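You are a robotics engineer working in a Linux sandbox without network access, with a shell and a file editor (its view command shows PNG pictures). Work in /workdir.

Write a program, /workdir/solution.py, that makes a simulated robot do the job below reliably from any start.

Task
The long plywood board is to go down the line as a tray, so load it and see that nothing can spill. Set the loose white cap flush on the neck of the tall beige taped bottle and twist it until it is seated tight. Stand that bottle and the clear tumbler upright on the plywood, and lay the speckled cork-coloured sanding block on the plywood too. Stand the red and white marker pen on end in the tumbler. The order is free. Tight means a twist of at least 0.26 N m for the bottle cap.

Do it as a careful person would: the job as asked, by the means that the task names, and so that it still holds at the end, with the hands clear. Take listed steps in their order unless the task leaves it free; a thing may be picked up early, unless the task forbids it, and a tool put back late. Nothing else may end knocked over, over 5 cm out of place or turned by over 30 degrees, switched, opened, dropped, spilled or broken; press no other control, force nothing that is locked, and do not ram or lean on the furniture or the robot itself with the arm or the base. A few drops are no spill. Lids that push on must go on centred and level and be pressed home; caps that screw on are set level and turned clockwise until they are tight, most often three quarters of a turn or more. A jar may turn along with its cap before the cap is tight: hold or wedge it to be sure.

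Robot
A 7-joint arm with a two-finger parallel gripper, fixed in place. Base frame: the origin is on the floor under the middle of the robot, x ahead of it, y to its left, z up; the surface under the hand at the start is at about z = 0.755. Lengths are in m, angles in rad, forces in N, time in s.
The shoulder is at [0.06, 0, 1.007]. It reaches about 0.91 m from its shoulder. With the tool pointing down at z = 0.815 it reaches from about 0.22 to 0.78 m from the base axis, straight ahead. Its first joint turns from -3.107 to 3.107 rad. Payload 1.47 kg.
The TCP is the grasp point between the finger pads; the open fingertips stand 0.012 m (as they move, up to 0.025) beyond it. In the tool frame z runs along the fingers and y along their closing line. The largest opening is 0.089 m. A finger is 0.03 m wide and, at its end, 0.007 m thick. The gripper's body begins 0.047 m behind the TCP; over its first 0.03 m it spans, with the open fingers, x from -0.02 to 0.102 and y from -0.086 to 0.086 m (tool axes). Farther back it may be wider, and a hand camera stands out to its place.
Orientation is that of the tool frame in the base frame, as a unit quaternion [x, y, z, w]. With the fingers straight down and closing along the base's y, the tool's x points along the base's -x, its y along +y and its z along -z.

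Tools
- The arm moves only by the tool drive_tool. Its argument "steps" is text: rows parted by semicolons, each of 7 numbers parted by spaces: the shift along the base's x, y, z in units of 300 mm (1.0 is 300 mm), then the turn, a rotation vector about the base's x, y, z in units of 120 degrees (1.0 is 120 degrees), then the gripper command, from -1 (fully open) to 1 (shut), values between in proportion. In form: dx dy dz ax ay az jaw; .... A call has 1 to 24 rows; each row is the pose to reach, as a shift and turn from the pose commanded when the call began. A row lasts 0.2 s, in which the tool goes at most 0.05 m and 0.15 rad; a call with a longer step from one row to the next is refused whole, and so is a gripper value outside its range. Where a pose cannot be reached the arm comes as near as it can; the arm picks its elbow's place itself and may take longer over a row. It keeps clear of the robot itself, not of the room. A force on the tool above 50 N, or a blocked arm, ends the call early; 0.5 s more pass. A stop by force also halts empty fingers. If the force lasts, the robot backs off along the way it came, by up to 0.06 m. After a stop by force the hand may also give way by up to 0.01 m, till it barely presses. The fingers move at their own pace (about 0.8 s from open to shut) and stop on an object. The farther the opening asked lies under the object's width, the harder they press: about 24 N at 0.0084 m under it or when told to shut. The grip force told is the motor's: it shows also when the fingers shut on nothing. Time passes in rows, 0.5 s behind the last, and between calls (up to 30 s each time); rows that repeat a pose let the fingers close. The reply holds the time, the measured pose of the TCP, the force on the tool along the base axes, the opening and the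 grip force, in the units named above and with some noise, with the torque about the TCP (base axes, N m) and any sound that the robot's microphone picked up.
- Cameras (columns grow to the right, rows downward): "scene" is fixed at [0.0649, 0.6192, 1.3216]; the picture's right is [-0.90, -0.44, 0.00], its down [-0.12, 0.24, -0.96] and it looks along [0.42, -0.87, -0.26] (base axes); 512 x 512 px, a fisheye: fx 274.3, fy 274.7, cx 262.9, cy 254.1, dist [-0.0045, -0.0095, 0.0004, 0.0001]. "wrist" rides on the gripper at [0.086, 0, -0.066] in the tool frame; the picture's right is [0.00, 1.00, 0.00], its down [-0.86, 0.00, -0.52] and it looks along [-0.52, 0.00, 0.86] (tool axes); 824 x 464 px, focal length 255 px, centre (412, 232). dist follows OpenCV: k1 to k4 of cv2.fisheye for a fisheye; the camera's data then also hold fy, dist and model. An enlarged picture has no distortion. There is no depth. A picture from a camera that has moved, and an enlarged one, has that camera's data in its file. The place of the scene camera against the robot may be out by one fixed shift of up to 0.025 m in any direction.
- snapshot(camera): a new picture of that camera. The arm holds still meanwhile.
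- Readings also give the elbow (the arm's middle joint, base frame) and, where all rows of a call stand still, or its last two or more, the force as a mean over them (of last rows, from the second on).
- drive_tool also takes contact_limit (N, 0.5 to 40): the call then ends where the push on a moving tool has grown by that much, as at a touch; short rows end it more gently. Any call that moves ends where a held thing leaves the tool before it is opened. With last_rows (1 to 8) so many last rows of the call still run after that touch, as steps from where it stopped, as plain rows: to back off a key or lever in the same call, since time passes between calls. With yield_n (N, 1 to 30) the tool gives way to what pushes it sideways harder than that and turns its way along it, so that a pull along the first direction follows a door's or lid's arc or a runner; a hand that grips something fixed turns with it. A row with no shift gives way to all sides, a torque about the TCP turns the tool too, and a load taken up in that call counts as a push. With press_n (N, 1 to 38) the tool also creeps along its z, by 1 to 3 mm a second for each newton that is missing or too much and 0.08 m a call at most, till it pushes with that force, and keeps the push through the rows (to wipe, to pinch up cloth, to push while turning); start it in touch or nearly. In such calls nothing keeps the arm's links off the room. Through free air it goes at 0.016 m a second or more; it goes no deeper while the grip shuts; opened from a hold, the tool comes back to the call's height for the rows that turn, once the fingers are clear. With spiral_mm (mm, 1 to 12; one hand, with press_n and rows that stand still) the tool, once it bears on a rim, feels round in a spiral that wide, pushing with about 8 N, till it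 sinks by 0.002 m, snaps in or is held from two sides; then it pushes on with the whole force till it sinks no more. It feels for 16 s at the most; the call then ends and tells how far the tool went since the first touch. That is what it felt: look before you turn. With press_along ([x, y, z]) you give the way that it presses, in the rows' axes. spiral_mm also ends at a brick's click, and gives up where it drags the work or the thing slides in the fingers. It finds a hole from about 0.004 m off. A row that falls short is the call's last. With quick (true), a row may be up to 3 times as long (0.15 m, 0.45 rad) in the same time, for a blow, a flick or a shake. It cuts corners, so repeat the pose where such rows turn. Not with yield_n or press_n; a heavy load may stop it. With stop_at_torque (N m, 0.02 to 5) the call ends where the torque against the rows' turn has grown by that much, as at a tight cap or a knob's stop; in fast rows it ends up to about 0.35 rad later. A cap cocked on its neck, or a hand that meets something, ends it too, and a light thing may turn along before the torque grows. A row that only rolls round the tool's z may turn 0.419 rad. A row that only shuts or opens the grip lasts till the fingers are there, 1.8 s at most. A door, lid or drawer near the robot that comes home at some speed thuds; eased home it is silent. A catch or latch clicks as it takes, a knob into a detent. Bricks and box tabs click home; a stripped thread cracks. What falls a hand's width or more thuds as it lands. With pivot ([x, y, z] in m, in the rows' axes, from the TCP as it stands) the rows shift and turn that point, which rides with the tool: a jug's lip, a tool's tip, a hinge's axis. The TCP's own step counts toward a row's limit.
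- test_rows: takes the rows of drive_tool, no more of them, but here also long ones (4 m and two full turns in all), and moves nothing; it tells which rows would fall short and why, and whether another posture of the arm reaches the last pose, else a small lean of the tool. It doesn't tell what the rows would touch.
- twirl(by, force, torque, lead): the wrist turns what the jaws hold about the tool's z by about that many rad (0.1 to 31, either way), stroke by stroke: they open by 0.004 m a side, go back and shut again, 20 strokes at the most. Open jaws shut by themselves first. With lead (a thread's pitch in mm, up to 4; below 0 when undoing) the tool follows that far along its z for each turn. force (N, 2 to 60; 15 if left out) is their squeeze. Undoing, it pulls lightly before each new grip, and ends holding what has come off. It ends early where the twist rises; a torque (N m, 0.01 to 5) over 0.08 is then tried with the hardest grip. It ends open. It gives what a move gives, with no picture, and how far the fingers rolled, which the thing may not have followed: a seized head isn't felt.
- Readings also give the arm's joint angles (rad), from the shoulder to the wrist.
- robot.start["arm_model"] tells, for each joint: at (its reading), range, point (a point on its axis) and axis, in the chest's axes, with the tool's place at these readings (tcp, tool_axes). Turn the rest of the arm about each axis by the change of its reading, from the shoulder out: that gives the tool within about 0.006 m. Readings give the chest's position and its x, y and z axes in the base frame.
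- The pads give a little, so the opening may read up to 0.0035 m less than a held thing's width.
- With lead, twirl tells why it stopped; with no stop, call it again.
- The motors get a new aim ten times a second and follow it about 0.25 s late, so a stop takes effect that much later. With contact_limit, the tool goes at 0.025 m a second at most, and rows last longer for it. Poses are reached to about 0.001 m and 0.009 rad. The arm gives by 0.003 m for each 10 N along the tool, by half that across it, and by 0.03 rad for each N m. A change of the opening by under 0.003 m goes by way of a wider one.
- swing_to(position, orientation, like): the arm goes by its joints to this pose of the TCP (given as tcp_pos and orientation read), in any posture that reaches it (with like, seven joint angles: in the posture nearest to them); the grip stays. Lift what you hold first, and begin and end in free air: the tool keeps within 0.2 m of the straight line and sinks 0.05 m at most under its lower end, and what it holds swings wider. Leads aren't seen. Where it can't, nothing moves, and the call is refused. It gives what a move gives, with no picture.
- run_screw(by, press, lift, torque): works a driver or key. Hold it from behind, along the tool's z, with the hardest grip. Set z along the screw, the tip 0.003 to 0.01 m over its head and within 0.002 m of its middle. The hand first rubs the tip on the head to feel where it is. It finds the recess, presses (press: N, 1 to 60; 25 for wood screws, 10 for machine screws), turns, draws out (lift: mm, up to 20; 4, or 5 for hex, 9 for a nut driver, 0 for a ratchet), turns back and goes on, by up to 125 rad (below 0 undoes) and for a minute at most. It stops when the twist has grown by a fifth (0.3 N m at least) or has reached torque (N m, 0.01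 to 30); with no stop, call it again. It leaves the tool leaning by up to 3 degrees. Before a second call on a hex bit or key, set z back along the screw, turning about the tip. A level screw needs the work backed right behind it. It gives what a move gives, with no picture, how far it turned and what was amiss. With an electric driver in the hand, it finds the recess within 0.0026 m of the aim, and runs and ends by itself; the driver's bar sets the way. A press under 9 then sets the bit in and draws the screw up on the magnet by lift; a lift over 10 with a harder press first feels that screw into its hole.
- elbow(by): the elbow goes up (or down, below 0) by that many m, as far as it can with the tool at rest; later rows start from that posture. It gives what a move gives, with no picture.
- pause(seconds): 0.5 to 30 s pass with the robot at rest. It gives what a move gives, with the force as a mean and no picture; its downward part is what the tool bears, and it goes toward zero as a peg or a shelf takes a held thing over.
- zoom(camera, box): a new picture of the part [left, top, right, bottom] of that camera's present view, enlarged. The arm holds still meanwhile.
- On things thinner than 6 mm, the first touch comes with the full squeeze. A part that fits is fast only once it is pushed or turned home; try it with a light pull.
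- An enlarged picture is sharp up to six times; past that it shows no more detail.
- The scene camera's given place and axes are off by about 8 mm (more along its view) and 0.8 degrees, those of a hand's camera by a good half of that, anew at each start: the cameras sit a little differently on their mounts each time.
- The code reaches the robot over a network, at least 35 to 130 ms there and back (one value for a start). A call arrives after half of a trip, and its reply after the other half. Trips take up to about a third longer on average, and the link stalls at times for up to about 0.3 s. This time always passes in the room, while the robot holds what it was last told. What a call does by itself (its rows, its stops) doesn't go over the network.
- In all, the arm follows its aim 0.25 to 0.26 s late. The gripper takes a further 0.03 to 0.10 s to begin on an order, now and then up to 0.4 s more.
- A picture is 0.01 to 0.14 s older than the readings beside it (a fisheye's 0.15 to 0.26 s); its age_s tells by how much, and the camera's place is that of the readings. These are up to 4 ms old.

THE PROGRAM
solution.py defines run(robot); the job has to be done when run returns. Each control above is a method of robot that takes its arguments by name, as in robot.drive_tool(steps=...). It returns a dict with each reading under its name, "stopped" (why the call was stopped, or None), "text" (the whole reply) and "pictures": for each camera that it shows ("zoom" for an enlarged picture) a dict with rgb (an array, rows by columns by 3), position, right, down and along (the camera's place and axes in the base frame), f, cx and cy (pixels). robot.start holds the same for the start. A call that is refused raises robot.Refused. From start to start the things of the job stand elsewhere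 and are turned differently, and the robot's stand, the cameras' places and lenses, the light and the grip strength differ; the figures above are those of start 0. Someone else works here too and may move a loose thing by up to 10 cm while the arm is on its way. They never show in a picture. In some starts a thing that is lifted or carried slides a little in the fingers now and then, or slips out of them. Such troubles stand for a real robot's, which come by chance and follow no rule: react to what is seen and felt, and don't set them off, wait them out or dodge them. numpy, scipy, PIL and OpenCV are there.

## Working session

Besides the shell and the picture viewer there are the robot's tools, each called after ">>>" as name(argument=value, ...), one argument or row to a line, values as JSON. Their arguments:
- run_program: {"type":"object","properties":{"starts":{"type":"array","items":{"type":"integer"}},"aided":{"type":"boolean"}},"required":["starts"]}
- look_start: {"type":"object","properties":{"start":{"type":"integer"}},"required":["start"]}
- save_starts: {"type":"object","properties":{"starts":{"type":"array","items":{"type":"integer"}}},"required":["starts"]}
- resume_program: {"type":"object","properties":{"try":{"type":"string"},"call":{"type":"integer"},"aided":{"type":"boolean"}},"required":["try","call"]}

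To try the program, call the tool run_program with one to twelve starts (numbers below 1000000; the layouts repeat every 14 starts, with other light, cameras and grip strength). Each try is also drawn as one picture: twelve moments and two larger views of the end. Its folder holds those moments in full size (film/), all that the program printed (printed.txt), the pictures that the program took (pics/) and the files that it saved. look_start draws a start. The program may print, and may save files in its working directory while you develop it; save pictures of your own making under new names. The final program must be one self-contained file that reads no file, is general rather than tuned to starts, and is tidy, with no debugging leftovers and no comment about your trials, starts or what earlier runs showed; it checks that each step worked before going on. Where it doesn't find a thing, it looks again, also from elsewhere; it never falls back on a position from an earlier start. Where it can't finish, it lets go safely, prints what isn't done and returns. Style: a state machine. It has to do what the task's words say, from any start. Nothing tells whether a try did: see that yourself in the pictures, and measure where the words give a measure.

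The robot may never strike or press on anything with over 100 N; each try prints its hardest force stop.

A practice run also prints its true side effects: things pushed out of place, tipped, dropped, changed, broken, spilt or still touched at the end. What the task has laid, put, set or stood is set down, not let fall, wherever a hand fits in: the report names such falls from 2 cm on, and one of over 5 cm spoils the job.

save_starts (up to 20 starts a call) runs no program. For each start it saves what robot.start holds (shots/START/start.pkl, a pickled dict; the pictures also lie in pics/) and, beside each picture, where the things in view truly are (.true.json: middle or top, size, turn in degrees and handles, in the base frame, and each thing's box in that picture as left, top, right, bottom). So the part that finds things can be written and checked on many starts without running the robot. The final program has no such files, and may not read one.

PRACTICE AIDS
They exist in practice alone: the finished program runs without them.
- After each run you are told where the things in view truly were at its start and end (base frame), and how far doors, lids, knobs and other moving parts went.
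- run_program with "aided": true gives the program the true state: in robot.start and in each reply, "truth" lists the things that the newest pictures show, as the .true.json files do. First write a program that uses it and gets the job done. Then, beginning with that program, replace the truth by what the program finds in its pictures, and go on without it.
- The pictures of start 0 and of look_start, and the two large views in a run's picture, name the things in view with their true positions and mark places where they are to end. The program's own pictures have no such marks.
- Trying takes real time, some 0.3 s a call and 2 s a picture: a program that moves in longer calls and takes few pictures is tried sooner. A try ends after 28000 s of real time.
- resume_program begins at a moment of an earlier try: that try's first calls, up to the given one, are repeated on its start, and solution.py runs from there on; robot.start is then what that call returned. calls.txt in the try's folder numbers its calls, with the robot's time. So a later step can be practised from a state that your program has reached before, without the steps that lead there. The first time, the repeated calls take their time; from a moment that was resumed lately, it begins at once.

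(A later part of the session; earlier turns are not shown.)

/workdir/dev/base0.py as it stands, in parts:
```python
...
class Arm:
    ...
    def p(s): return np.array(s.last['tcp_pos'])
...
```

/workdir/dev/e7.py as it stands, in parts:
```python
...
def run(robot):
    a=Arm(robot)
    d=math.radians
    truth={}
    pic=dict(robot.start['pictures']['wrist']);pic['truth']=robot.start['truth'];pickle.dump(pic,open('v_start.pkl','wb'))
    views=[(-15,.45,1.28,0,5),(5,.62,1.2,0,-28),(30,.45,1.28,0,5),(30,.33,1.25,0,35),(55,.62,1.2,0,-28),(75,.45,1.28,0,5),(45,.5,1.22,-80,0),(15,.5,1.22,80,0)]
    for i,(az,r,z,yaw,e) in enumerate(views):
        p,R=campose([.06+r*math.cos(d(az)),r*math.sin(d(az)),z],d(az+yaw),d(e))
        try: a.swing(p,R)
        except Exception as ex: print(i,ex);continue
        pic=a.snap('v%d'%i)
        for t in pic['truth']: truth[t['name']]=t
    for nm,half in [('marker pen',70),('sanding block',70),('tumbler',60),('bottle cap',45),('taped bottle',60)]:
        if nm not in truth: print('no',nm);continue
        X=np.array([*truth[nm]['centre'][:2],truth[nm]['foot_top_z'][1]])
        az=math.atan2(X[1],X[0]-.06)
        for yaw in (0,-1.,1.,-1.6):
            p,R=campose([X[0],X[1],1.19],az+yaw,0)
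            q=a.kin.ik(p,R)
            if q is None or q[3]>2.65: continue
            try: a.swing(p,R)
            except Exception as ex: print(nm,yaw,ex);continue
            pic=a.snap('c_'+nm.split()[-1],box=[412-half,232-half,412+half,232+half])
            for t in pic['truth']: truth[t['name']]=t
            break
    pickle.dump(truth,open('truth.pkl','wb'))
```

```bash
cd /workdir; cat runs/01[12]_start*/printed.txt | head; du -sh runs; df -h . | tail -1; cat > dev/pk.py <<'EOF'
import sys,cv2,numpy as np,pickle
out=sys.argv[1];cols=int(sys.argv[2]);w=int(sys.argv[3]);fs=sys.argv[4:]
ims=[]
for f in fs:
    im=pickle.load(open(f,'rb'))['rgb'][...,::-1].copy()
    s=w/im.shape[1];im=cv2.resize(im,None,fx=s,fy=s,interpolation=cv2.INTER_AREA if s<1 else cv2.INTER_CUBIC)
    cv2.putText(im,'/'.join(f.split('/')[-2:])[-48:],(4,14),0,.45,(0,255,255),1)
    ims.append(im)
while len(ims)%cols: ims.append(ims[0]*0)
cv2.imwrite(out,np.vstack([np.hstack(ims[i:i+cols]) for i in range(0,len(ims),cols)]))
EOF
python3 dev/pk.py pics/a.png 3 560 runs/012_start8/v?.pkl runs/012_start8/c_cap.pkl
```

```text
480M	runs
/dev/vda        252G  1.9G   80G   3% /
```

View /workdir/pics/a.png

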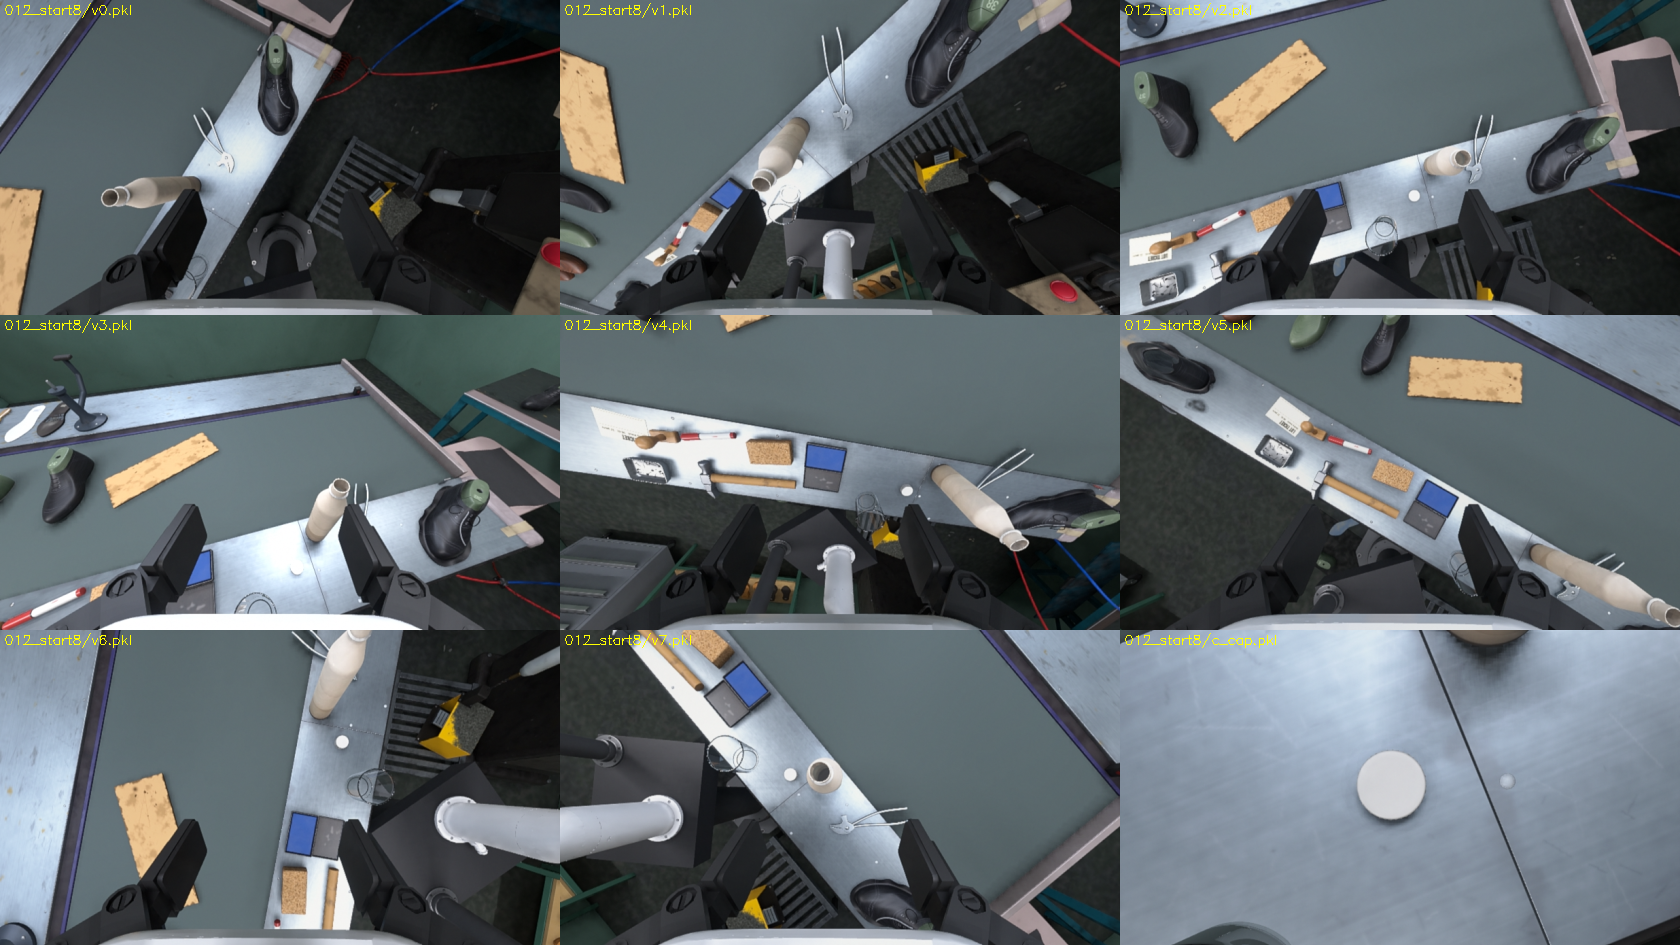

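```bash
cd /workdir; cat > dev/cal.py <<'EOF'
import pickle,glob,time,sys,itertools
import numpy as np,cv2
from scipy.optimize import least_squares
from scipy.spatial.transform import Rotation as Rot
np.set_printoptions(precision=2,suppress=True,linewidth=160)
def axes(p): return np.array([p['right'],p['down'],p['along']]).T
def feats(p,off):
    g=cv2.cvtColor(p['rgb'],cv2.COLOR_RGB2GRAY)
    m=np.full(g.shape,255,np.uint8)
    if p['f']<260:
        for s in (1,-1):
            pts=np.array([[412+s*95,270],[412+s*150,270],[412+s*330,464],[412+s*95,464]]);cv2.fillPoly(m,[pts],0)
        m[425:]=0
    k,d=cv2.SIFT_create(3000,contrastThreshold=.02,enable_precise_upscale=True).detectAndCompute(g,m)
    u=np.array([x.pt for x in k])+off
    v=np.c_[(u-[p['cx'],p['cy']])/p['f'],np.ones(len(u))]
    return v,d
def calib(ps,off=.5,freef=False):
    F=[feats(p,off) for p in ps]
    A=[];B=[];I=[];Jx=[]
    bf=cv2.BFMatcher()
    for i,j in itertools.combinations(range(len(ps)),2):
        for m,n in bf.knnMatch(F[i][1],F[j][1],k=2):
            if m.distance<.75*n.distance: A.append(F[i][0][m.queryIdx]);B.append(F[j][0][m.trainIdx]);I.append(i);Jx.append(j)
    A,B,I,Jx=map(np.array,(A,B,I,Jx))
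    Rs=np.array([axes(p) for p in ps]);Ps=np.array([p['position'] for p in ps])
    def res(x,full=False):
        R=Rs@Rot.from_rotvec(x[:3]).as_matrix();P=Ps+Rs@x[3:6]
        s=np.array([1+x[6],1+x[6],1]) if freef else 1
        a=np.einsum('nij,nj->ni',R[I],A*s);b=np.einsum('nij,nj->ni',R[Jx],B*s)
        a/=np.linalg.norm(a,axis=1)[:,None];b/=np.linalg.norm(b,axis=1)[:,None]
        t=P[Jx]-P[I];n=np.cross(a,b);nn=(n*n).sum(1)+1e-9
        da=(np.cross(t,b)*n).sum(1)/nn;db=(np.cross(t,a)*n).sum(1)/nn
        e=(t*n).sum(1)/np.sqrt(nn)/np.hypot(da,db)
        return (e,da,db,P[I]+a*da[:,None]) if full else e
    x=np.zeros(7)
    for gate,sc in ((.03,.004),(.006,.0015),(.003,.001)):
        e,da,db,X=res(x,True);ok=(abs(e)<gate)&(da>.15)&(db>.15)&(da<3)
        r=least_squares(lambda x:np.r_[res(x)[ok]/sc,x[:3]/.02,x[3:6]/.01,x[6]/.01],x,loss='cauchy');x=r.x
    e=res(x)[ok]
    cov=np.linalg.inv(r.jac.T@r.jac)
    return x,ok.sum(),np.median(abs(e))*255,np.sqrt(np.diag(cov))
if __name__=='__main__':
  for d in sorted(glob.glob('runs/01[12]_start*'),key=lambda s:int(s.split('start')[1])):
    ps=[pickle.load(open(f,'rb')) for f in sorted(glob.glob(d+'/v?.pkl'))]
    t=time.time();x,n,m,sd=calib(ps,.5,True)
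    print(d[5:],x*1000,n,'%.2f px'%m,sd*1000,'%.1fs'%(time.time()-t))
EOF
python3 dev/cal.py
```

```text
011_start0 [ 5.23  3.6  -4.21 -2.64 -1.92  7.95  3.25] 1065 0.15 px [0.39 0.24 0.2  0.16 0.24 0.7  1.41] 2.7s
011_start1 [-3.89  5.66 -5.24  3.56 -0.18 -0.09  1.82] 1486 0.10 px [0.3  0.19 0.12 0.11 0.19 0.47 0.95] 2.9s
011_start2 [1.6  7.85 0.45 3.4  0.96 0.64 4.45] 1099 0.16 px [0.33 0.19 0.19 0.14 0.27 0.74 1.14] 2.9s
011_start3 [ 0.12  5.27 -3.04 -3.74  1.76  0.13  0.13] 1238 0.12 px [0.38 0.18 0.16 0.11 0.24 0.55 1.12] 2.6s
011_start4 [-5.96 -0.85  8.67 -1.71 -3.75  8.74 -0.46] 1151 0.10 px [0.38 0.2  0.14 0.11 0.23 0.6  1.27] 2.6s
011_start5 [-1.31 -0.26  5.23 -1.34  1.29  4.09 -2.66] 1057 0.21 px [0.48 0.2  0.19 0.12 0.27 0.69 1.47] 2.4s
011_start6 [ 2.46  4.83 12.23 -0.64 -1.59 -5.29 -1.94] 1150 0.11 px [0.34 0.22 0.17 0.15 0.22 0.54 1.06] 2.2s
012_start7 [-1.05 -2.46 -3.64  0.29 -0.37  4.41 -2.44] 1384 0.09 px [0.31 0.18 0.14 0.11 0.2  0.53 1.1 ] 2.6s
012_start8 [-0.87 -1.93 -1.24  5.52  2.53 -0.69 -0.65] 688 0.12 px [0.42 0.25 0.24 0.18 0.34 0.86 1.56] 2.6s
012_start9 [ 2.8  -7.57  0.95  2.24 -0.92  2.8  -0.89] 1161 0.10 px [0.39 0.2  0.15 0.12 0.24 0.51 1.07] 2.4s
012_start10 [-1.05 -1.17 -4.63  5.73  0.2  -6.9  -1.12] 2473 0.10 px [0.28 0.14 0.1  0.09 0.16 0.36 0.75] 2.5s
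012_start11 [-5.13 -8.66 -3.69 -0.13  0.03 -0.97  0.48] 1686 0.09 px [0.3  0.16 0.12 0.1  0.18 0.45 0.96] 2.4s
012_start12 [ 8.04 -0.35 -2.94  2.61 -1.27 -3.45 -1.25] 1233 0.09 px [0.31 0.18 0.15 0.11 0.2  0.52 1.1 ] 2.3s
012_start13 [ 3.67 10.43 -1.07  0.02  0.7  -1.89 -1.65] 2005 0.08 px [0.29 0.16 0.11 0.1  0.17 0.39 0.82] 3.0s
```

```bash
cd /workdir; cat > dev/t1.py <<'EOF'
import sys;sys.path.insert(0,'dev')
from cal import *
# pixel convention
for n in ['blk','mark','cap','tum']:
    p=pickle.load(open(f'runs/004_start4/{n}.pkl','rb'));z=pickle.load(open(f'runs/004_start4/{n}z.pkl','rb'))
    for off in (0,.5):
        K=lambda p:np.array([[p['f'],0,p['cx']-off],[0,p['f'],p['cy']-off],[0,0,1]])
        H=K(z)@axes(z).T@axes(p)@np.linalg.inv(K(p))
        w=cv2.warpPerspective(cv2.cvtColor(p['rgb'],7),H,(824,464),flags=cv2.INTER_CUBIC).astype(np.float32)
        g=cv2.GaussianBlur(cv2.cvtColor(z['rgb'],7).astype(np.float32),(0,0),z['f']/500)
        _,M=cv2.findTransformECC(g,w,np.eye(2,3,dtype=np.float32),cv2.MOTION_TRANSLATION)
        print(n,off,M[:,2]*255/z['f'],end=' | ')
    print()
def proj(p,X):
    d=(X-p['position'])@axes(p);return d[...,:2]/d[...,2:]*p['f']+[p['cx']-.5,p['cy']-.5]
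# colours
for d in sorted(glob.glob('runs/01[12]_start*'),key=lambda s:int(s.split('start')[1])):
    T=pickle.load(open(d+'/truth.pkl','rb'));p=pickle.load(open(d+'/v2.pkl','rb'))
    def col(p,X,r=2):
        u=proj(p,np.array(X)).round().astype(int);return np.median(p['rgb'][u[1]-r:u[1]+r+1,u[0]-r:u[0]+r+1].reshape(-1,3),0).astype(int)
    b=np.array(T['long plywood offcut']['centre']);y=np.radians(T['long plywood offcut']['yaw']);e=np.array([np.cos(y),np.sin(y),0]);e*=np.sign(e@b)
    c=lambda n:pickle.load(open(d+f'/c_{n}.pkl','rb'))
    top=lambda n:np.array([*T[n]['centre'][:2],T[n]['foot_top_z'][1]])
    y=np.radians(T['marker pen']['yaw']);m=np.array([np.cos(y),np.sin(y),0])
    print(d[9:],'ply',col(p,b,6),'belt',col(p,b+e*.09),'blk',col(c('block'),top('sanding block'),20),'cap',col(c('cap'),top('bottle cap')),'steel',col(c('cap'),top('bottle cap')+[-.02,.03,0]),'bot',col(c('bottle'),top('taped bottle')+[.023,0,-.04]),'pen',col(c('pen'),top('marker pen')+m*.045),col(c('pen'),top('marker pen')))
p=pickle.load(open('runs/004_start4/botz.pkl','rb'))
x,*_=calib([pickle.load(open(f,'rb')) for f in sorted(glob.glob('runs/011_start4/v?.pkl'))])
out=[]
for n,z0,z1,res in (('botz',.74,1.02,.0004),('neckz',.915,1.02,.00015)):
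    p=pickle.load(open(f'runs/004_start4/{n}.pkl','rb'))
    R=axes(p);p['position']=p['position']+R@x[3:6];R=R@Rot.from_rotvec(x[:3]).as_matrix();p['right'],p['down'],p['along']=R.T
    B=np.array([.526,.106,0]);v=B-p['position'];s=np.cross(v,[0,0,1]);s/=np.linalg.norm(s)
    zz,ss=np.meshgrid(z1-np.arange(700)*res,np.arange(-.04,.04,res),indexing='ij')
    u=proj(p,B+ss[...,None]*s+zz[...,None]*[0,0,1]).astype(np.float32)
    im=cv2.remap(p['rgb'],u[...,0],u[...,1],1)[...,::-1].copy()
    for z in np.arange(1.01,z0,-.01):
        r=int((z1-z)/res);cv2.putText(im,'%.2f'%z,(0,r),0,.35,(0,255,255))
        for t in np.arange(-.03,.031,.01): cv2.circle(im,(int((t+.04)/res),r),1,(0,0,255),-1)
    out.append(im)
cv2.imwrite('pics/a.png',np.hstack(out))
EOF
python3 dev/t1.py
```

```text
blk 0 [-0.06 -0.19] | blk 0.5 [0.21 0.09] | 
mark 0 [-0.28 -0.21] | mark 0.5 [0.   0.07] | 
cap 0 [-0.32 -0.33] | cap 0.5 [0.09 0.08] | 
tum 0 [-0.21 -0.36] | tum 0.5 [ 0.13 -0.01] | 
start0 ply [234 209 157] belt [107 122 127] blk [180 144 102] cap [228 231 234] steel [156 172 187] bot [230 225 218] pen [175  63  64] [224 227 232]
start1 ply [246 211 147] belt [112 123 116] blk [174 135  87] cap [214 212 202] steel [143 154 154] bot [189 178 156] pen [177  83  83] [212 213 210]
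start2 ply [255 219 162] belt [126 132 131] blk [232 174 121] cap [238 225 220] steel [174 179 188] bot [251 228 210] pen [176  68  69] [228 218 217]
start3 ply [209 162 111] belt [82 90 88] blk [184 139  94] cap [221 215 210] steel [142 148 154] bot [202 187 174] pen [200 100  96] [236 229 224]
start4 ply [255 224 160] belt [115 128 127] blk [190 148 100] cap [201 197 192] steel [150 159 169] bot [200 186 173] pen [183  64  63] [236 234 231]
start5 ply [176 140  99] belt [69 80 82] blk [155 122  86] cap [198 198 200] steel [117 127 138] bot [176 168 163] pen [144  49  49] [189 190 193]
start6 ply [223 182 129] belt [ 97 105 104] blk [159 120  80] cap [216 209 203] steel [149 156 163] bot [187 171 159] pen [160  67  67] [206 201 197]
start7 ply [222 167 108] belt [89 95 88] blk [220 164 106] cap [239 223 206] steel [154 157 156] bot [236 214 190] pen [208 103  93] [255 241 223]
start8 ply [234 197 147] belt [ 97 112 117] blk [178 141 101] cap [210 211 215] steel [146 160 177] bot [184 176 171] pen [180  64  66] [233 236 241]
start9 ply [251 214 148] belt [115 124 116] blk [200 151  97] cap [234 224 210] steel [173 180 180] bot [205 187 164] pen [195  93  90] [241 236 226]
start10 ply [230 177 119] belt [ 95 103  99] blk [205 155 104] cap [255 247 241] steel [156 161 166] bot [221 204 187] pen [189  81  81] [237 229 226]
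start11 ply [253 200 138] belt [101 115 115] blk [222 175 120] cap [255 255 255] steel [168 180 190] bot [250 236 224] pen [221  90  87] [255 255 255]
start12 ply [223 186 137] belt [ 89 106 113] blk [185 152 111] cap [196 203 212] steel [117 134 151] bot [207 206 205] pen [154  50  53] [191 205 222]
start13 ply [243 206 150] belt [101 118 122] blk [168 136  96] cap [238 244 248] steel [167 188 207] bot [202 198 190] pen [156  58  61] [205 215 223]
```

View /workdir/pics/a.png

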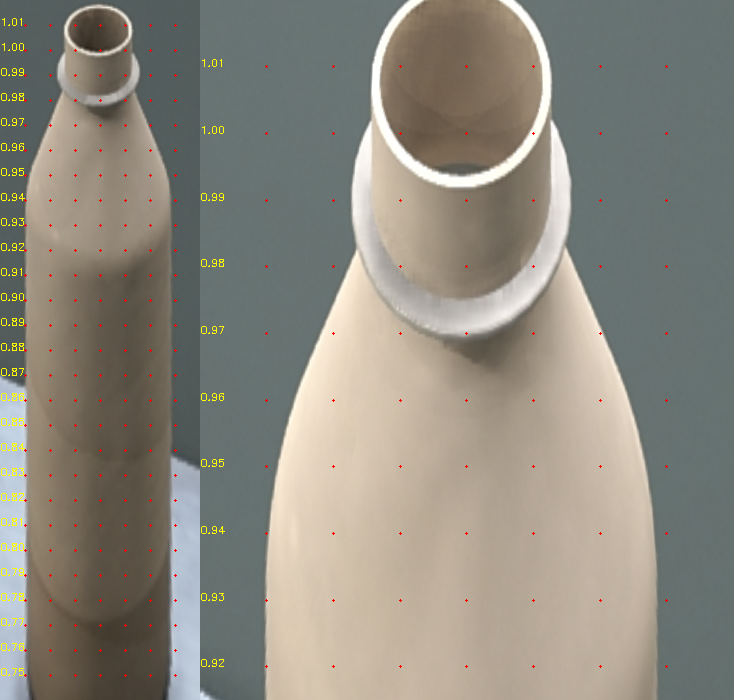

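```bash
cd /workdir
cat > dev/p1_head.py <<'EOF'
"""Load the plywood tray with the sanding block, the tumbler with the marker in it and the capped bottle.

The hand camera surveys the bench, calibrates its own mount and finds the things by their shapes and
colours. A state machine then takes the chores one by one: look, plan, grip, carry, set down, check.
The cap gets its last twist on the rubber belt, where a downward push keeps the bottle from turning.
Lengths are in m, angles in rad, forces in N.
"""
import itertools
import math
from dataclasses import dataclass, replace

import cv2
import numpy as np
from scipy.optimize import least_squares
from scipy.spatial import cKDTree
from scipy.spatial.transform import Rotation

UP = np.array([0.0, 0.0, 1.0])
STILL = np.zeros(3)
SURFACE = 0.755

# The things of the job.
BOARD_LENGTH, BOARD_WIDTH = 0.364, 0.135
BLOCK_LENGTH, BLOCK_WIDTH, BLOCK_HEIGHT = 0.110, 0.062, 0.030
MARKER_LENGTH, MARKER_RADIUS = 0.135, 0.009
TUMBLER_RADIUS, TUMBLER_HEIGHT = 0.040, 0.092
CAP_RADIUS, CAP_HEIGHT = 0.0165, 0.016
BOTTLE_RADIUS, BOTTLE_HEIGHT, CAPPED_HEIGHT = 0.029, 0.253, 0.257

# The hand, in the tool frame.
FULL_OPENING = 0.0888
CAMERA_PLACE = np.array([0.086, 0.0, -0.066])
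CAMERA_AXES = np.array([[0.0, -0.856, -0.517], [1.0, 0.0, 0.0], [0.0, -0.517, 0.856]])
CAMERA_TILT = math.radians(31.1)
PICTURE_SIZE = np.array([824, 464])


def turn(vector):
    """The rotation matrix of a rotation vector."""
    return cv2.Rodrigues(np.asarray(vector, float))[0]


def turn_between(start, end):
    """The rotation vector, in base axes, that takes one orientation to another."""
    return Rotation.from_matrix(end @ start.T).as_rotvec()


def lean(azimuth, tilt):
    """Tool axes with the camera on the side of `azimuth` and the fingers tilted that way from straight down."""
    return turn(azimuth * UP) @ turn([0.0, -tilt, 0.0]) @ np.diag([1.0, -1.0, -1.0])


def heading(angle):
    return np.array([math.cos(angle), math.sin(angle), 0.0])


def bearing(vector):
    return math.atan2(vector[1], vector[0])


def wrap(angle):
    return (angle + math.pi) % (2 * math.pi) - math.pi


def apart(a, b):
    """The level distance between two points."""
    return math.hypot(a[0] - b[0], a[1] - b[1])


def at_height(point, z):
    return np.array([point[0], point[1], z])


def finger_reach(opening):
    """How far the fingertips stand beyond the TCP at an opening."""
    return float(np.interp(opening, [0.0, 0.018, 0.034, 0.049, 0.067, 0.080, 0.089],
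                           [0.0244, 0.0255, 0.0248, 0.0230, 0.0196, 0.0158, 0.0124]))


def hand_boxes(opening):
    """The hand as boxes (lowest corner, highest corner); the two fingers come first."""
    pad, tip = opening / 2, finger_reach(opening)
    knuckle = 0.056 + 0.36 * opening
    sides = [((-0.015, pad, tip - 0.042), (0.015, pad + 0.011, tip)),
             ((-0.015, pad, tip - 0.060), (0.015, pad + 0.022, tip - 0.030)),
             ((-0.010, 0.020, -0.095), (0.010, knuckle, -0.042))]
    boxes = []
    for low, high in sides:
        boxes += [(low, high), ((low[0], -high[1], low[2]), (high[0], -low[1], high[2]))]
    boxes += [((-0.024, -0.050, -0.085), (0.024, 0.050, -0.047)),
              ((-0.038, -0.050, -0.190), (0.038, 0.050, -0.085)),
              ((-0.058, -0.018, -0.125), (-0.030, 0.018, -0.087)),
              ((0.035, -0.006, -0.135), (0.080, 0.006, -0.095)),
              ((0.076, -0.015, -0.102), (0.113, 0.015, -0.064))]
    return np.array(boxes)


def corners(box):
    return np.array(list(itertools.product(*box.T)))


@dataclass
class Thing:
    """Where a thing is: the middle of its underside, and the way its long axis points."""
    kind: str
    foot: np.ndarray
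    yaw: float = 0.0
    score: float = 0.0


EOF
cat > dev/p2_vision.py <<'EOF'
# ---------------------------------------------------------------------------------------------------------------
# Seeing
# ---------------------------------------------------------------------------------------------------------------

class Camera:
    """What is learnt about the hand camera: the error of its mount, and its colour cast."""

    def __init__(self):
        self.mount = np.zeros(6)
        self.gains = np.ones(3, np.float32)

    def calibrate(self, pictures):
        """Find the mount error under which the rays to matched features meet. Tells whether that worked."""
        sift = cv2.SIFT_create(3000, contrastThreshold=0.02, enable_precise_upscale=True)
        rays, marks = [], []
        for picture in pictures:
            points, described = sift.detectAndCompute(cv2.cvtColor(picture.rgb, cv2.COLOR_RGB2GRAY), picture.clear)
            flat = (np.array([point.pt for point in points]).reshape(-1, 2) - picture.centre) / picture.focal
            ray = np.c_[flat, np.ones(len(flat))]
            rays.append(ray / np.linalg.norm(ray, axis=1, keepdims=True))
            marks.append(described)
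        pairs = [(i, j, rays[i][best.queryIdx], rays[j][best.trainIdx])
                 for i, j in itertools.combinations(range(len(pictures)), 2) if min(len(rays[i]), len(rays[j])) > 2
                 for best, second in cv2.BFMatcher().knnMatch(marks[i], marks[j], k=2)
                 if best.distance < 0.75 * second.distance]
        if len(pairs) < 100:
            return False
        first, second, ray_a, ray_b = map(np.array, zip(*pairs))
        given_axes = np.array([picture.given_axes for picture in pictures])
        given_places = np.array([picture.given_place for picture in pictures])

        def misses(mount):
            axes, places = given_axes @ turn(mount[:3]), given_places + given_axes @ mount[3:]
            a, b = np.einsum("nij,nj->ni", axes[first], ray_a), np.einsum("nij,nj->ni", axes[second], ray_b)
            base, normal = places[second] - places[first], np.cross(a, b)
            square = (normal ** 2).sum(1) + 1e-9
            depths = np.array([(np.cross(base, ray) * normal).sum(1) / square for ray in (b, a)])
            return (base * normal).sum(1) / np.sqrt(square) / (np.hypot(*depths) + 1e-9), depths

        mount = np.zeros(6)
        for gate, spread in ((0.03, 0.004), (0.006, 0.0015), (0.003, 0.001)):
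            miss, depths = misses(mount)
            good = (np.abs(miss) < gate) & (depths.min(0) > 0.15) & (depths.max(0) < 3.0)
            mount = least_squares(lambda x: np.r_[misses(x)[0][good] / spread, x[:3] / 0.02, x[3:] / 0.01],
                                  mount, loss="cauchy").x
        if good.sum() < 100:
            return False
        self.mount = mount
        return True

    def balance(self, belt):
        """Set the gains so that the belt's colour, as the camera gave it, becomes its plain grey-green."""
        gains = BELT_COLOUR / belt
        self.gains = (gains / gains.mean()).astype(np.float32)


class Picture:
    """A picture of the hand camera, with the pixels that the hand itself covers masked out."""

    def __init__(self, data, camera, opening):
        self.rgb = np.ascontiguousarray(data["rgb"], dtype=np.uint8)
        self.camera = camera
        self.focal = float(data["f"])
        self.centre = np.array([data["cx"], data["cy"]]) - 0.5
        self.given_place = np.array(data["position"], float)
        self.given_axes = np.array([data["right"], data["down"], data["along"]], float).T
        self.clear = np.full(self.rgb.shape[:2], 255, np.uint8)
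        tool = self.given_axes @ CAMERA_AXES.T
        margin = np.array([[-1.0], [1.0]]) * [0.003, 0.001, 0.003]
        for box in hand_boxes(opening)[:7]:
            self.blank(self.clear, self.given_place + (corners(box + margin) - CAMERA_PLACE) @ tool.T)

    @property
    def place(self):
        return self.given_place + self.given_axes @ self.camera.mount[3:]

    def pixels(self, points):
        """Column and row of each point; far outside the picture for points behind the camera."""
        local = (points - self.place) @ (self.given_axes @ turn(self.camera.mount[:3]))
        flat = local[..., :2] / np.maximum(local[..., 2:], 1e-3)
        return np.clip(flat * self.focal + self.centre, -2e4, 2e4).astype(np.float32)

    def blank(self, mask, points):
        """Zero the part of a mask that the convex hull of the points covers."""
        cv2.fillConvexPoly(mask, cv2.convexHull(np.rint(self.pixels(points)).astype(np.int32)), 0)

    def spread(self, points, step):
        """The colours seen at a level grid of points `step` apart, and where they are seen at all."""
        pixels = self.pixels(points)
        blur = 0.4 * step * self.focal / max(np.abs(self.place[2] - points[0, 0, 2]), 0.05)
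        rgb = cv2.GaussianBlur(self.rgb, (0, 0), blur) if blur > 0.7 else self.rgb
        colours = cv2.remap(rgb, pixels, None, cv2.INTER_LINEAR, borderMode=cv2.BORDER_REPLICATE)
        seen = cv2.remap(self.clear, pixels, None, cv2.INTER_NEAREST) > 0
        return colours.astype(np.float32) * self.camera.gains, seen


BELT_COLOUR = np.array([97.0, 107.0, 105.0])


def ramp(values, low, high):
    return np.clip((values - low) / (high - low), 0.0, 1.0)


def warmth(colours):
    return (colours[..., 0] - colours[..., 2]) / (colours[..., 0] + colours[..., 2] + 20)


def redness(colours):
    return (colours[..., 0] - colours[..., 1]) / (colours[..., 0] + colours[..., 1] + 20)


def wood(colours, step):
    return ramp(warmth(colours), 0.09, 0.17) * ramp(redness(colours), 0.26, 0.20) * ramp(colours[..., 0], 40, 70)


def cork(colours, step):
    """Wood colour that is speckled all over."""
    shade = np.log(colours[..., 1] + 10)
    grain = np.abs(cv2.GaussianBlur(shade, (0, 0), max(0.0006 / step, 0.3))
                   - cv2.GaussianBlur(shade, (0, 0), max(0.002 / step, 1.0)))
    size = 2 * max(round(0.005 / step), 1) + 1
    typical = cv2.medianBlur(np.clip(grain * 2000, 0, 255).astype(np.uint8), size) / 2000
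    return (wood(colours, step) * ramp(typical, 0.008, 0.02)).astype(np.float32)


def red(colours, step):
    return ramp(redness(colours), 0.14, 0.26) * ramp(colours[..., 2] / (colours[..., 1] + 1), 0.7, 0.85)


def white(colours, step):
    return ramp(colours.min(-1), 90, 150) * ramp(np.abs(warmth(colours) - 0.02), 0.12, 0.07)


def beige(colours, step):
    warm = warmth(colours)
    return ramp(warm, 0.025, 0.055) * ramp(warm, 0.22, 0.17) * ramp(colours[..., 0], 45, 70)


def edges(colours, step):
    """The direction of clear edges as a doubled angle, so that both sides of a line agree."""
    smooth = cv2.GaussianBlur(colours, (0, 0), 0.7)
    slope = (cv2.Scharr(smooth, -1, 1, 0) + 1j * cv2.Scharr(smooth, -1, 0, 1)) / 32
    return (slope ** 2).sum(-1) / ((np.abs(slope) ** 2).sum(-1) + 30)


def patch(length, width, shift=0.0):
    """A template that wants its feature inside a rectangle."""
    def weights(x, y, step):
        return ramp(np.maximum(np.abs(x - shift) - length / 2, np.abs(y) - width / 2), step / 2, -step / 2)
    return weights


def framed(length, width, band, shift=0.0):
    """A template that wants its feature inside a rectangle and not in a band around it."""
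    def weights(x, y, step):
        inside = patch(length, width, shift)(x, y, step)
        around = patch(length + 2 * band, width + 2 * band, shift)(x, y, step) - inside
        return inside - around * inside.sum() / around.sum()
    return weights


def disc(radius, hole=-1.0):
    def weights(x, y, step):
        distance = np.hypot(x, y)
        return ramp(distance - radius, step / 2, -step / 2) * (distance > hole)
    return weights


def ring(radius):
    """A template that wants edges running along a circle."""
    def weights(x, y, step):
        return np.exp(-0.5 * ((np.hypot(x, y) - radius) / step) ** 2 - 2j * np.arctan2(y, x))
    return weights


@dataclass
class Look:
    """How a thing looks: layers of (height over its foot, feature, template, weight)."""
    layers: list
    radius: float
    period: float = 0.0
    step: float = 0.002
    enough: float = 0.5


MARKER_LAYERS = [(MARKER_RADIUS, red, framed(0.046, 0.018, 0.005, 0.0445), 2),
                 (MARKER_RADIUS, red, framed(0.010, 0.015, 0.005, -0.0625), 1),
                 (MARKER_RADIUS, white, patch(0.070, 0.010, -0.018), 1)]
BOARD_LOOK = Look([(0.0, wood, framed(BOARD_LENGTH, BOARD_WIDTH, 0.02), 1)], 0.23, math.pi, 0.005, 0.6)
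FROM_AFAR = {
    "board": BOARD_LOOK,
    "block": Look([(BLOCK_HEIGHT, wood, framed(BLOCK_LENGTH, BLOCK_WIDTH, 0.012), 1),
                   (BLOCK_HEIGHT, cork, framed(BLOCK_LENGTH, BLOCK_WIDTH, 0.012), 1)], 0.085, math.pi, 0.0025, 0.2),
    "marker": Look(MARKER_LAYERS, 0.08, 2 * math.pi, 0.003, 0.35),
    "tumbler": Look([(TUMBLER_HEIGHT, edges, ring(0.039), 2), (0.003, edges, ring(0.027), 1)], 0.05, enough=0.15),
    "cap": Look([(CAP_HEIGHT, edges, ring(CAP_RADIUS), 3), (CAP_HEIGHT, white, disc(0.013), 1)], 0.025, enough=0.35),
    "bottle": Look([(z, beige, disc(BOTTLE_RADIUS), 1) for z in (0.02, 0.07, 0.12, 0.17, 0.21)], 0.035,
                   step=0.004, enough=0.4),
}
FROM_NEAR = {
    "board": replace(BOARD_LOOK, step=0.002),
    "block": Look([(BLOCK_HEIGHT, cork, framed(BLOCK_LENGTH, BLOCK_WIDTH, 0.008), 1)], 0.08, math.pi, 0.0008, 0.55),
    "marker": Look(MARKER_LAYERS, 0.08, 2 * math.pi, 0.0008, 0.55),
    "tumbler": Look([(TUMBLER_HEIGHT, edges, ring(0.039), 1)], 0.045, step=0.0008, enough=0.45),
    "cap": Look([(CAP_HEIGHT, edges, ring(0.0163), 4), (CAP_HEIGHT, white, disc(0.013), 1)], 0.02,
                step=0.0004, enough=0.5),
    "bottle": Look([(BOTTLE_HEIGHT, edges, ring(0.0128), 3), (0.22, beige, disc(0.024, 0.020), 1)], 0.027,
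                   step=0.0004, enough=0.5),
}


def level_grid(middle, half, step):
    """Points of a square level grid; x grows with the column and y with the row."""
    ticks = np.arange(-round(half / step), round(half / step) + 1) * step
    return np.stack([*np.meshgrid(ticks, ticks), np.zeros((len(ticks),) * 2)], -1) + middle


def correlate(image, kernel):
    if np.iscomplexobj(kernel):
        return correlate(image.real, kernel.real) - correlate(image.imag, kernel.imag)
    return cv2.matchTemplate(np.ascontiguousarray(image, np.float32), np.ascontiguousarray(kernel, np.float32),
                             cv2.TM_CCORR)


def match(look, pictures, middle, half, yaws=None, count=1):
    """The best places for a look within `half` of `middle`, as a list of (foot, yaw, score)."""
    step = look.step
    kernel_grid, places = level_grid(STILL, look.radius, step), level_grid(middle, half, step)
    grid = level_grid(middle, (len(kernel_grid) // 2 + len(places) // 2) * step, step)
    fused = {}
    for height, feature, _, _ in look.layers:
        if (height, feature) not in fused:
            total, views = 0.0, 0.0
            for picture in pictures:
                colours, seen = picture.spread(grid + height * UP, step)
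                total, views = total + feature(colours, step) * seen, views + seen
            fused[height, feature] = total, views
    if yaws is None:
        yaws = np.arange(0.0, look.period, math.radians(5)) if look.period else [0.0]
    best, best_yaw = np.full(places.shape[:2], -1.0), np.zeros(places.shape[:2])
    for yaw in yaws:
        x, y = kernel_grid @ heading(yaw), kernel_grid @ heading(yaw + math.pi / 2)
        score = 0.0
        for height, feature, template, weight in look.layers:
            total, views = fused[height, feature]
            kernel = template(x, y, step)
            for part in [kernel] if np.iscomplexobj(kernel) else [np.maximum(kernel, 0), np.minimum(kernel, 0)]:
                if part.any():
                    least = np.abs(part).sum() * max(0.5, 0.35 * len(pictures))
                    score = score + weight * correlate(total, part) / np.maximum(correlate(views, np.abs(part)), least)
        score /= sum(layer[3] for layer in look.layers)
        best_yaw[score > best] = yaw
        best = np.maximum(best, score)
    found = []
    for _ in range(count):
        peak = np.unravel_index(best.argmax(), best.shape)
        distance = np.linalg.norm(places - places[peak], axis=-1)
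        weights = np.maximum(best - best[peak] + 0.04, 0) * (distance < 3.5 * step)
        found.append(((places * weights[..., None]).sum((0, 1)) / weights.sum(), best_yaw[peak], best[peak]))
        best[distance < max(look.radius / 2, 0.02)] = -1.0
    return found


EOF
cat > dev/load.py <<'EOF'
import pickle,glob,time,sys
exec(open('/workdir/dev/p1_head.py').read()+open('/workdir/dev/p2_vision.py').read())
np.set_printoptions(precision=4,suppress=True,linewidth=160)
NAMES={'board':'long plywood offcut','block':'sanding block','marker':'marker pen','tumbler':'tumbler','cap':'bottle cap','bottle':'taped bottle'}
DIRS=sorted(glob.glob('/workdir/runs/01[12]_start*'),key=lambda s:int(s.split('start')[1]))
def load(d):
    import os
    cam=Camera()
    ps=[Picture(pickle.load(open(f,'rb')),cam,.0888) for f in sorted(glob.glob(d+'/v?.pkl'))]
    T=pickle.load(open(d+'/truth.pkl','rb'))
    if os.path.exists(d+'/mount.npy'): cam.mount=np.load(d+'/mount.npy')
    else: cam.calibrate(ps);np.save(d+'/mount.npy',cam.mount)
    b=T[NAMES['board']];y=math.radians(b['yaw']);c=np.array(b['centre']);e=heading(y)*np.sign(heading(y)@c)
    col,seen=ps[2].spread(level_grid(c+e*.1,.01,.004),.004);cam.balance(np.median(col.reshape(-1,3),0))
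    return cam,ps,T
EOF
cat > dev/t2.py <<'EOF'
exec(open('/workdir/dev/load.py').read())
for d in DIRS:
    cam,ps,T=load(d);s=d.split('start')[1].rjust(2);t0=time.time()
    for k,look in FROM_AFAR.items():
        f=match(look,ps,np.array([.45,.15,SURFACE]),.7,count=2)
        e=[apart(x[0],T[NAMES[k]]['centre']) for x in f]
        s+=' | %s %3.0f %.2f/%.2f'%(k[:3],e[0]*1000,f[0][2],f[1][2])
    print(s,'%.0fs'%(time.time()-t0))
EOF
python3 dev/t2.py
```

```text
 0 | boa   6 0.92/0.55 | blo   5 0.74/0.53 | mar   2 0.75/0.42 | tum   2 0.55/0.22 | cap   2 0.73/0.54 | bot   4 0.88/0.77 18s
 1 | boa   3 0.91/0.51 | blo   4 0.76/0.50 | mar   3 0.75/0.41 | tum   1 0.66/0.19 | cap   0 0.78/0.54 | bot   3 0.90/0.80 17s
 2 | boa   4 0.88/0.50 | blo   4 0.62/0.38 | mar   1 0.68/0.44 | tum   1 0.56/0.18 | cap   2 0.71/0.52 | bot   1 0.92/0.77 18s
 3 | boa   2 0.94/0.54 | blo   1 0.77/0.42 | mar   2 0.74/0.44 | tum   2 0.55/0.23 | cap   1 0.85/0.54 | bot  13 0.70/0.69 21s
 4 | boa   0 0.94/0.54 | blo   2 0.81/0.49 | mar   2 0.79/0.48 | tum   1 0.61/0.20 | cap   2 0.80/0.51 | bot   2 0.91/0.79 23s
 5 | boa   4 0.92/0.53 | blo   2 0.72/0.44 | mar   3 0.76/0.45 | tum   2 0.48/0.20 | cap   1 0.79/0.51 | bot 830 0.45/0.42 22s
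 6 | boa   1 0.89/0.54 | blo   6 0.67/0.42 | mar   1 0.77/0.44 | tum   4 0.42/0.22 | cap   2 0.80/0.50 | bot   1 0.95/0.82 22s
 7 | boa   3 0.90/0.51 | blo   3 0.79/0.45 | mar   2 0.82/0.62 | tum   2 0.41/0.21 | cap 1166 0.51/0.49 | bot 804 0.40/0.38 25s
 8 | boa   4 0.92/0.51 | blo   4 0.76/0.48 | mar   2 0.74/0.46 | tum   1 0.49/0.21 | cap   1 0.78/0.51 | bot   0 0.95/0.83 21s
 9 | boa   4 0.95/0.55 | blo   3 0.80/0.49 | mar   2 0.75/0.44 | tum   2 0.57/0.19 | cap   1 0.72/0.50 | bot   6 0.78/0.70 21s
10 | boa   1 0.90/0.51 | blo   3 0.70/0.39 | mar   2 0.76/0.38 | tum   2 0.50/0.18 | cap   2 0.88/0.49 | bot   9 0.59/0.54 18s
11 | boa   1 0.91/0.52 | blo   4 0.83/0.41 | mar   1 0.81/0.68 | tum   2 0.36/0.20 | cap   1 0.96/0.52 | bot  12 0.46/0.43 20s
12 | boa   3 0.92/0.51 | blo   2 0.82/0.45 | mar   2 0.80/0.51 | tum   0 0.43/0.21 | cap   0 0.68/0.53 | bot 891 0.48/0.46 19s
13 | boa   3 0.94/0.55 | blo   2 0.79/0.49 | mar   2 0.75/0.47 | tum   2 0.59/0.24 | cap   1 0.80/0.51 | bot   2 0.98/0.81 21s
```

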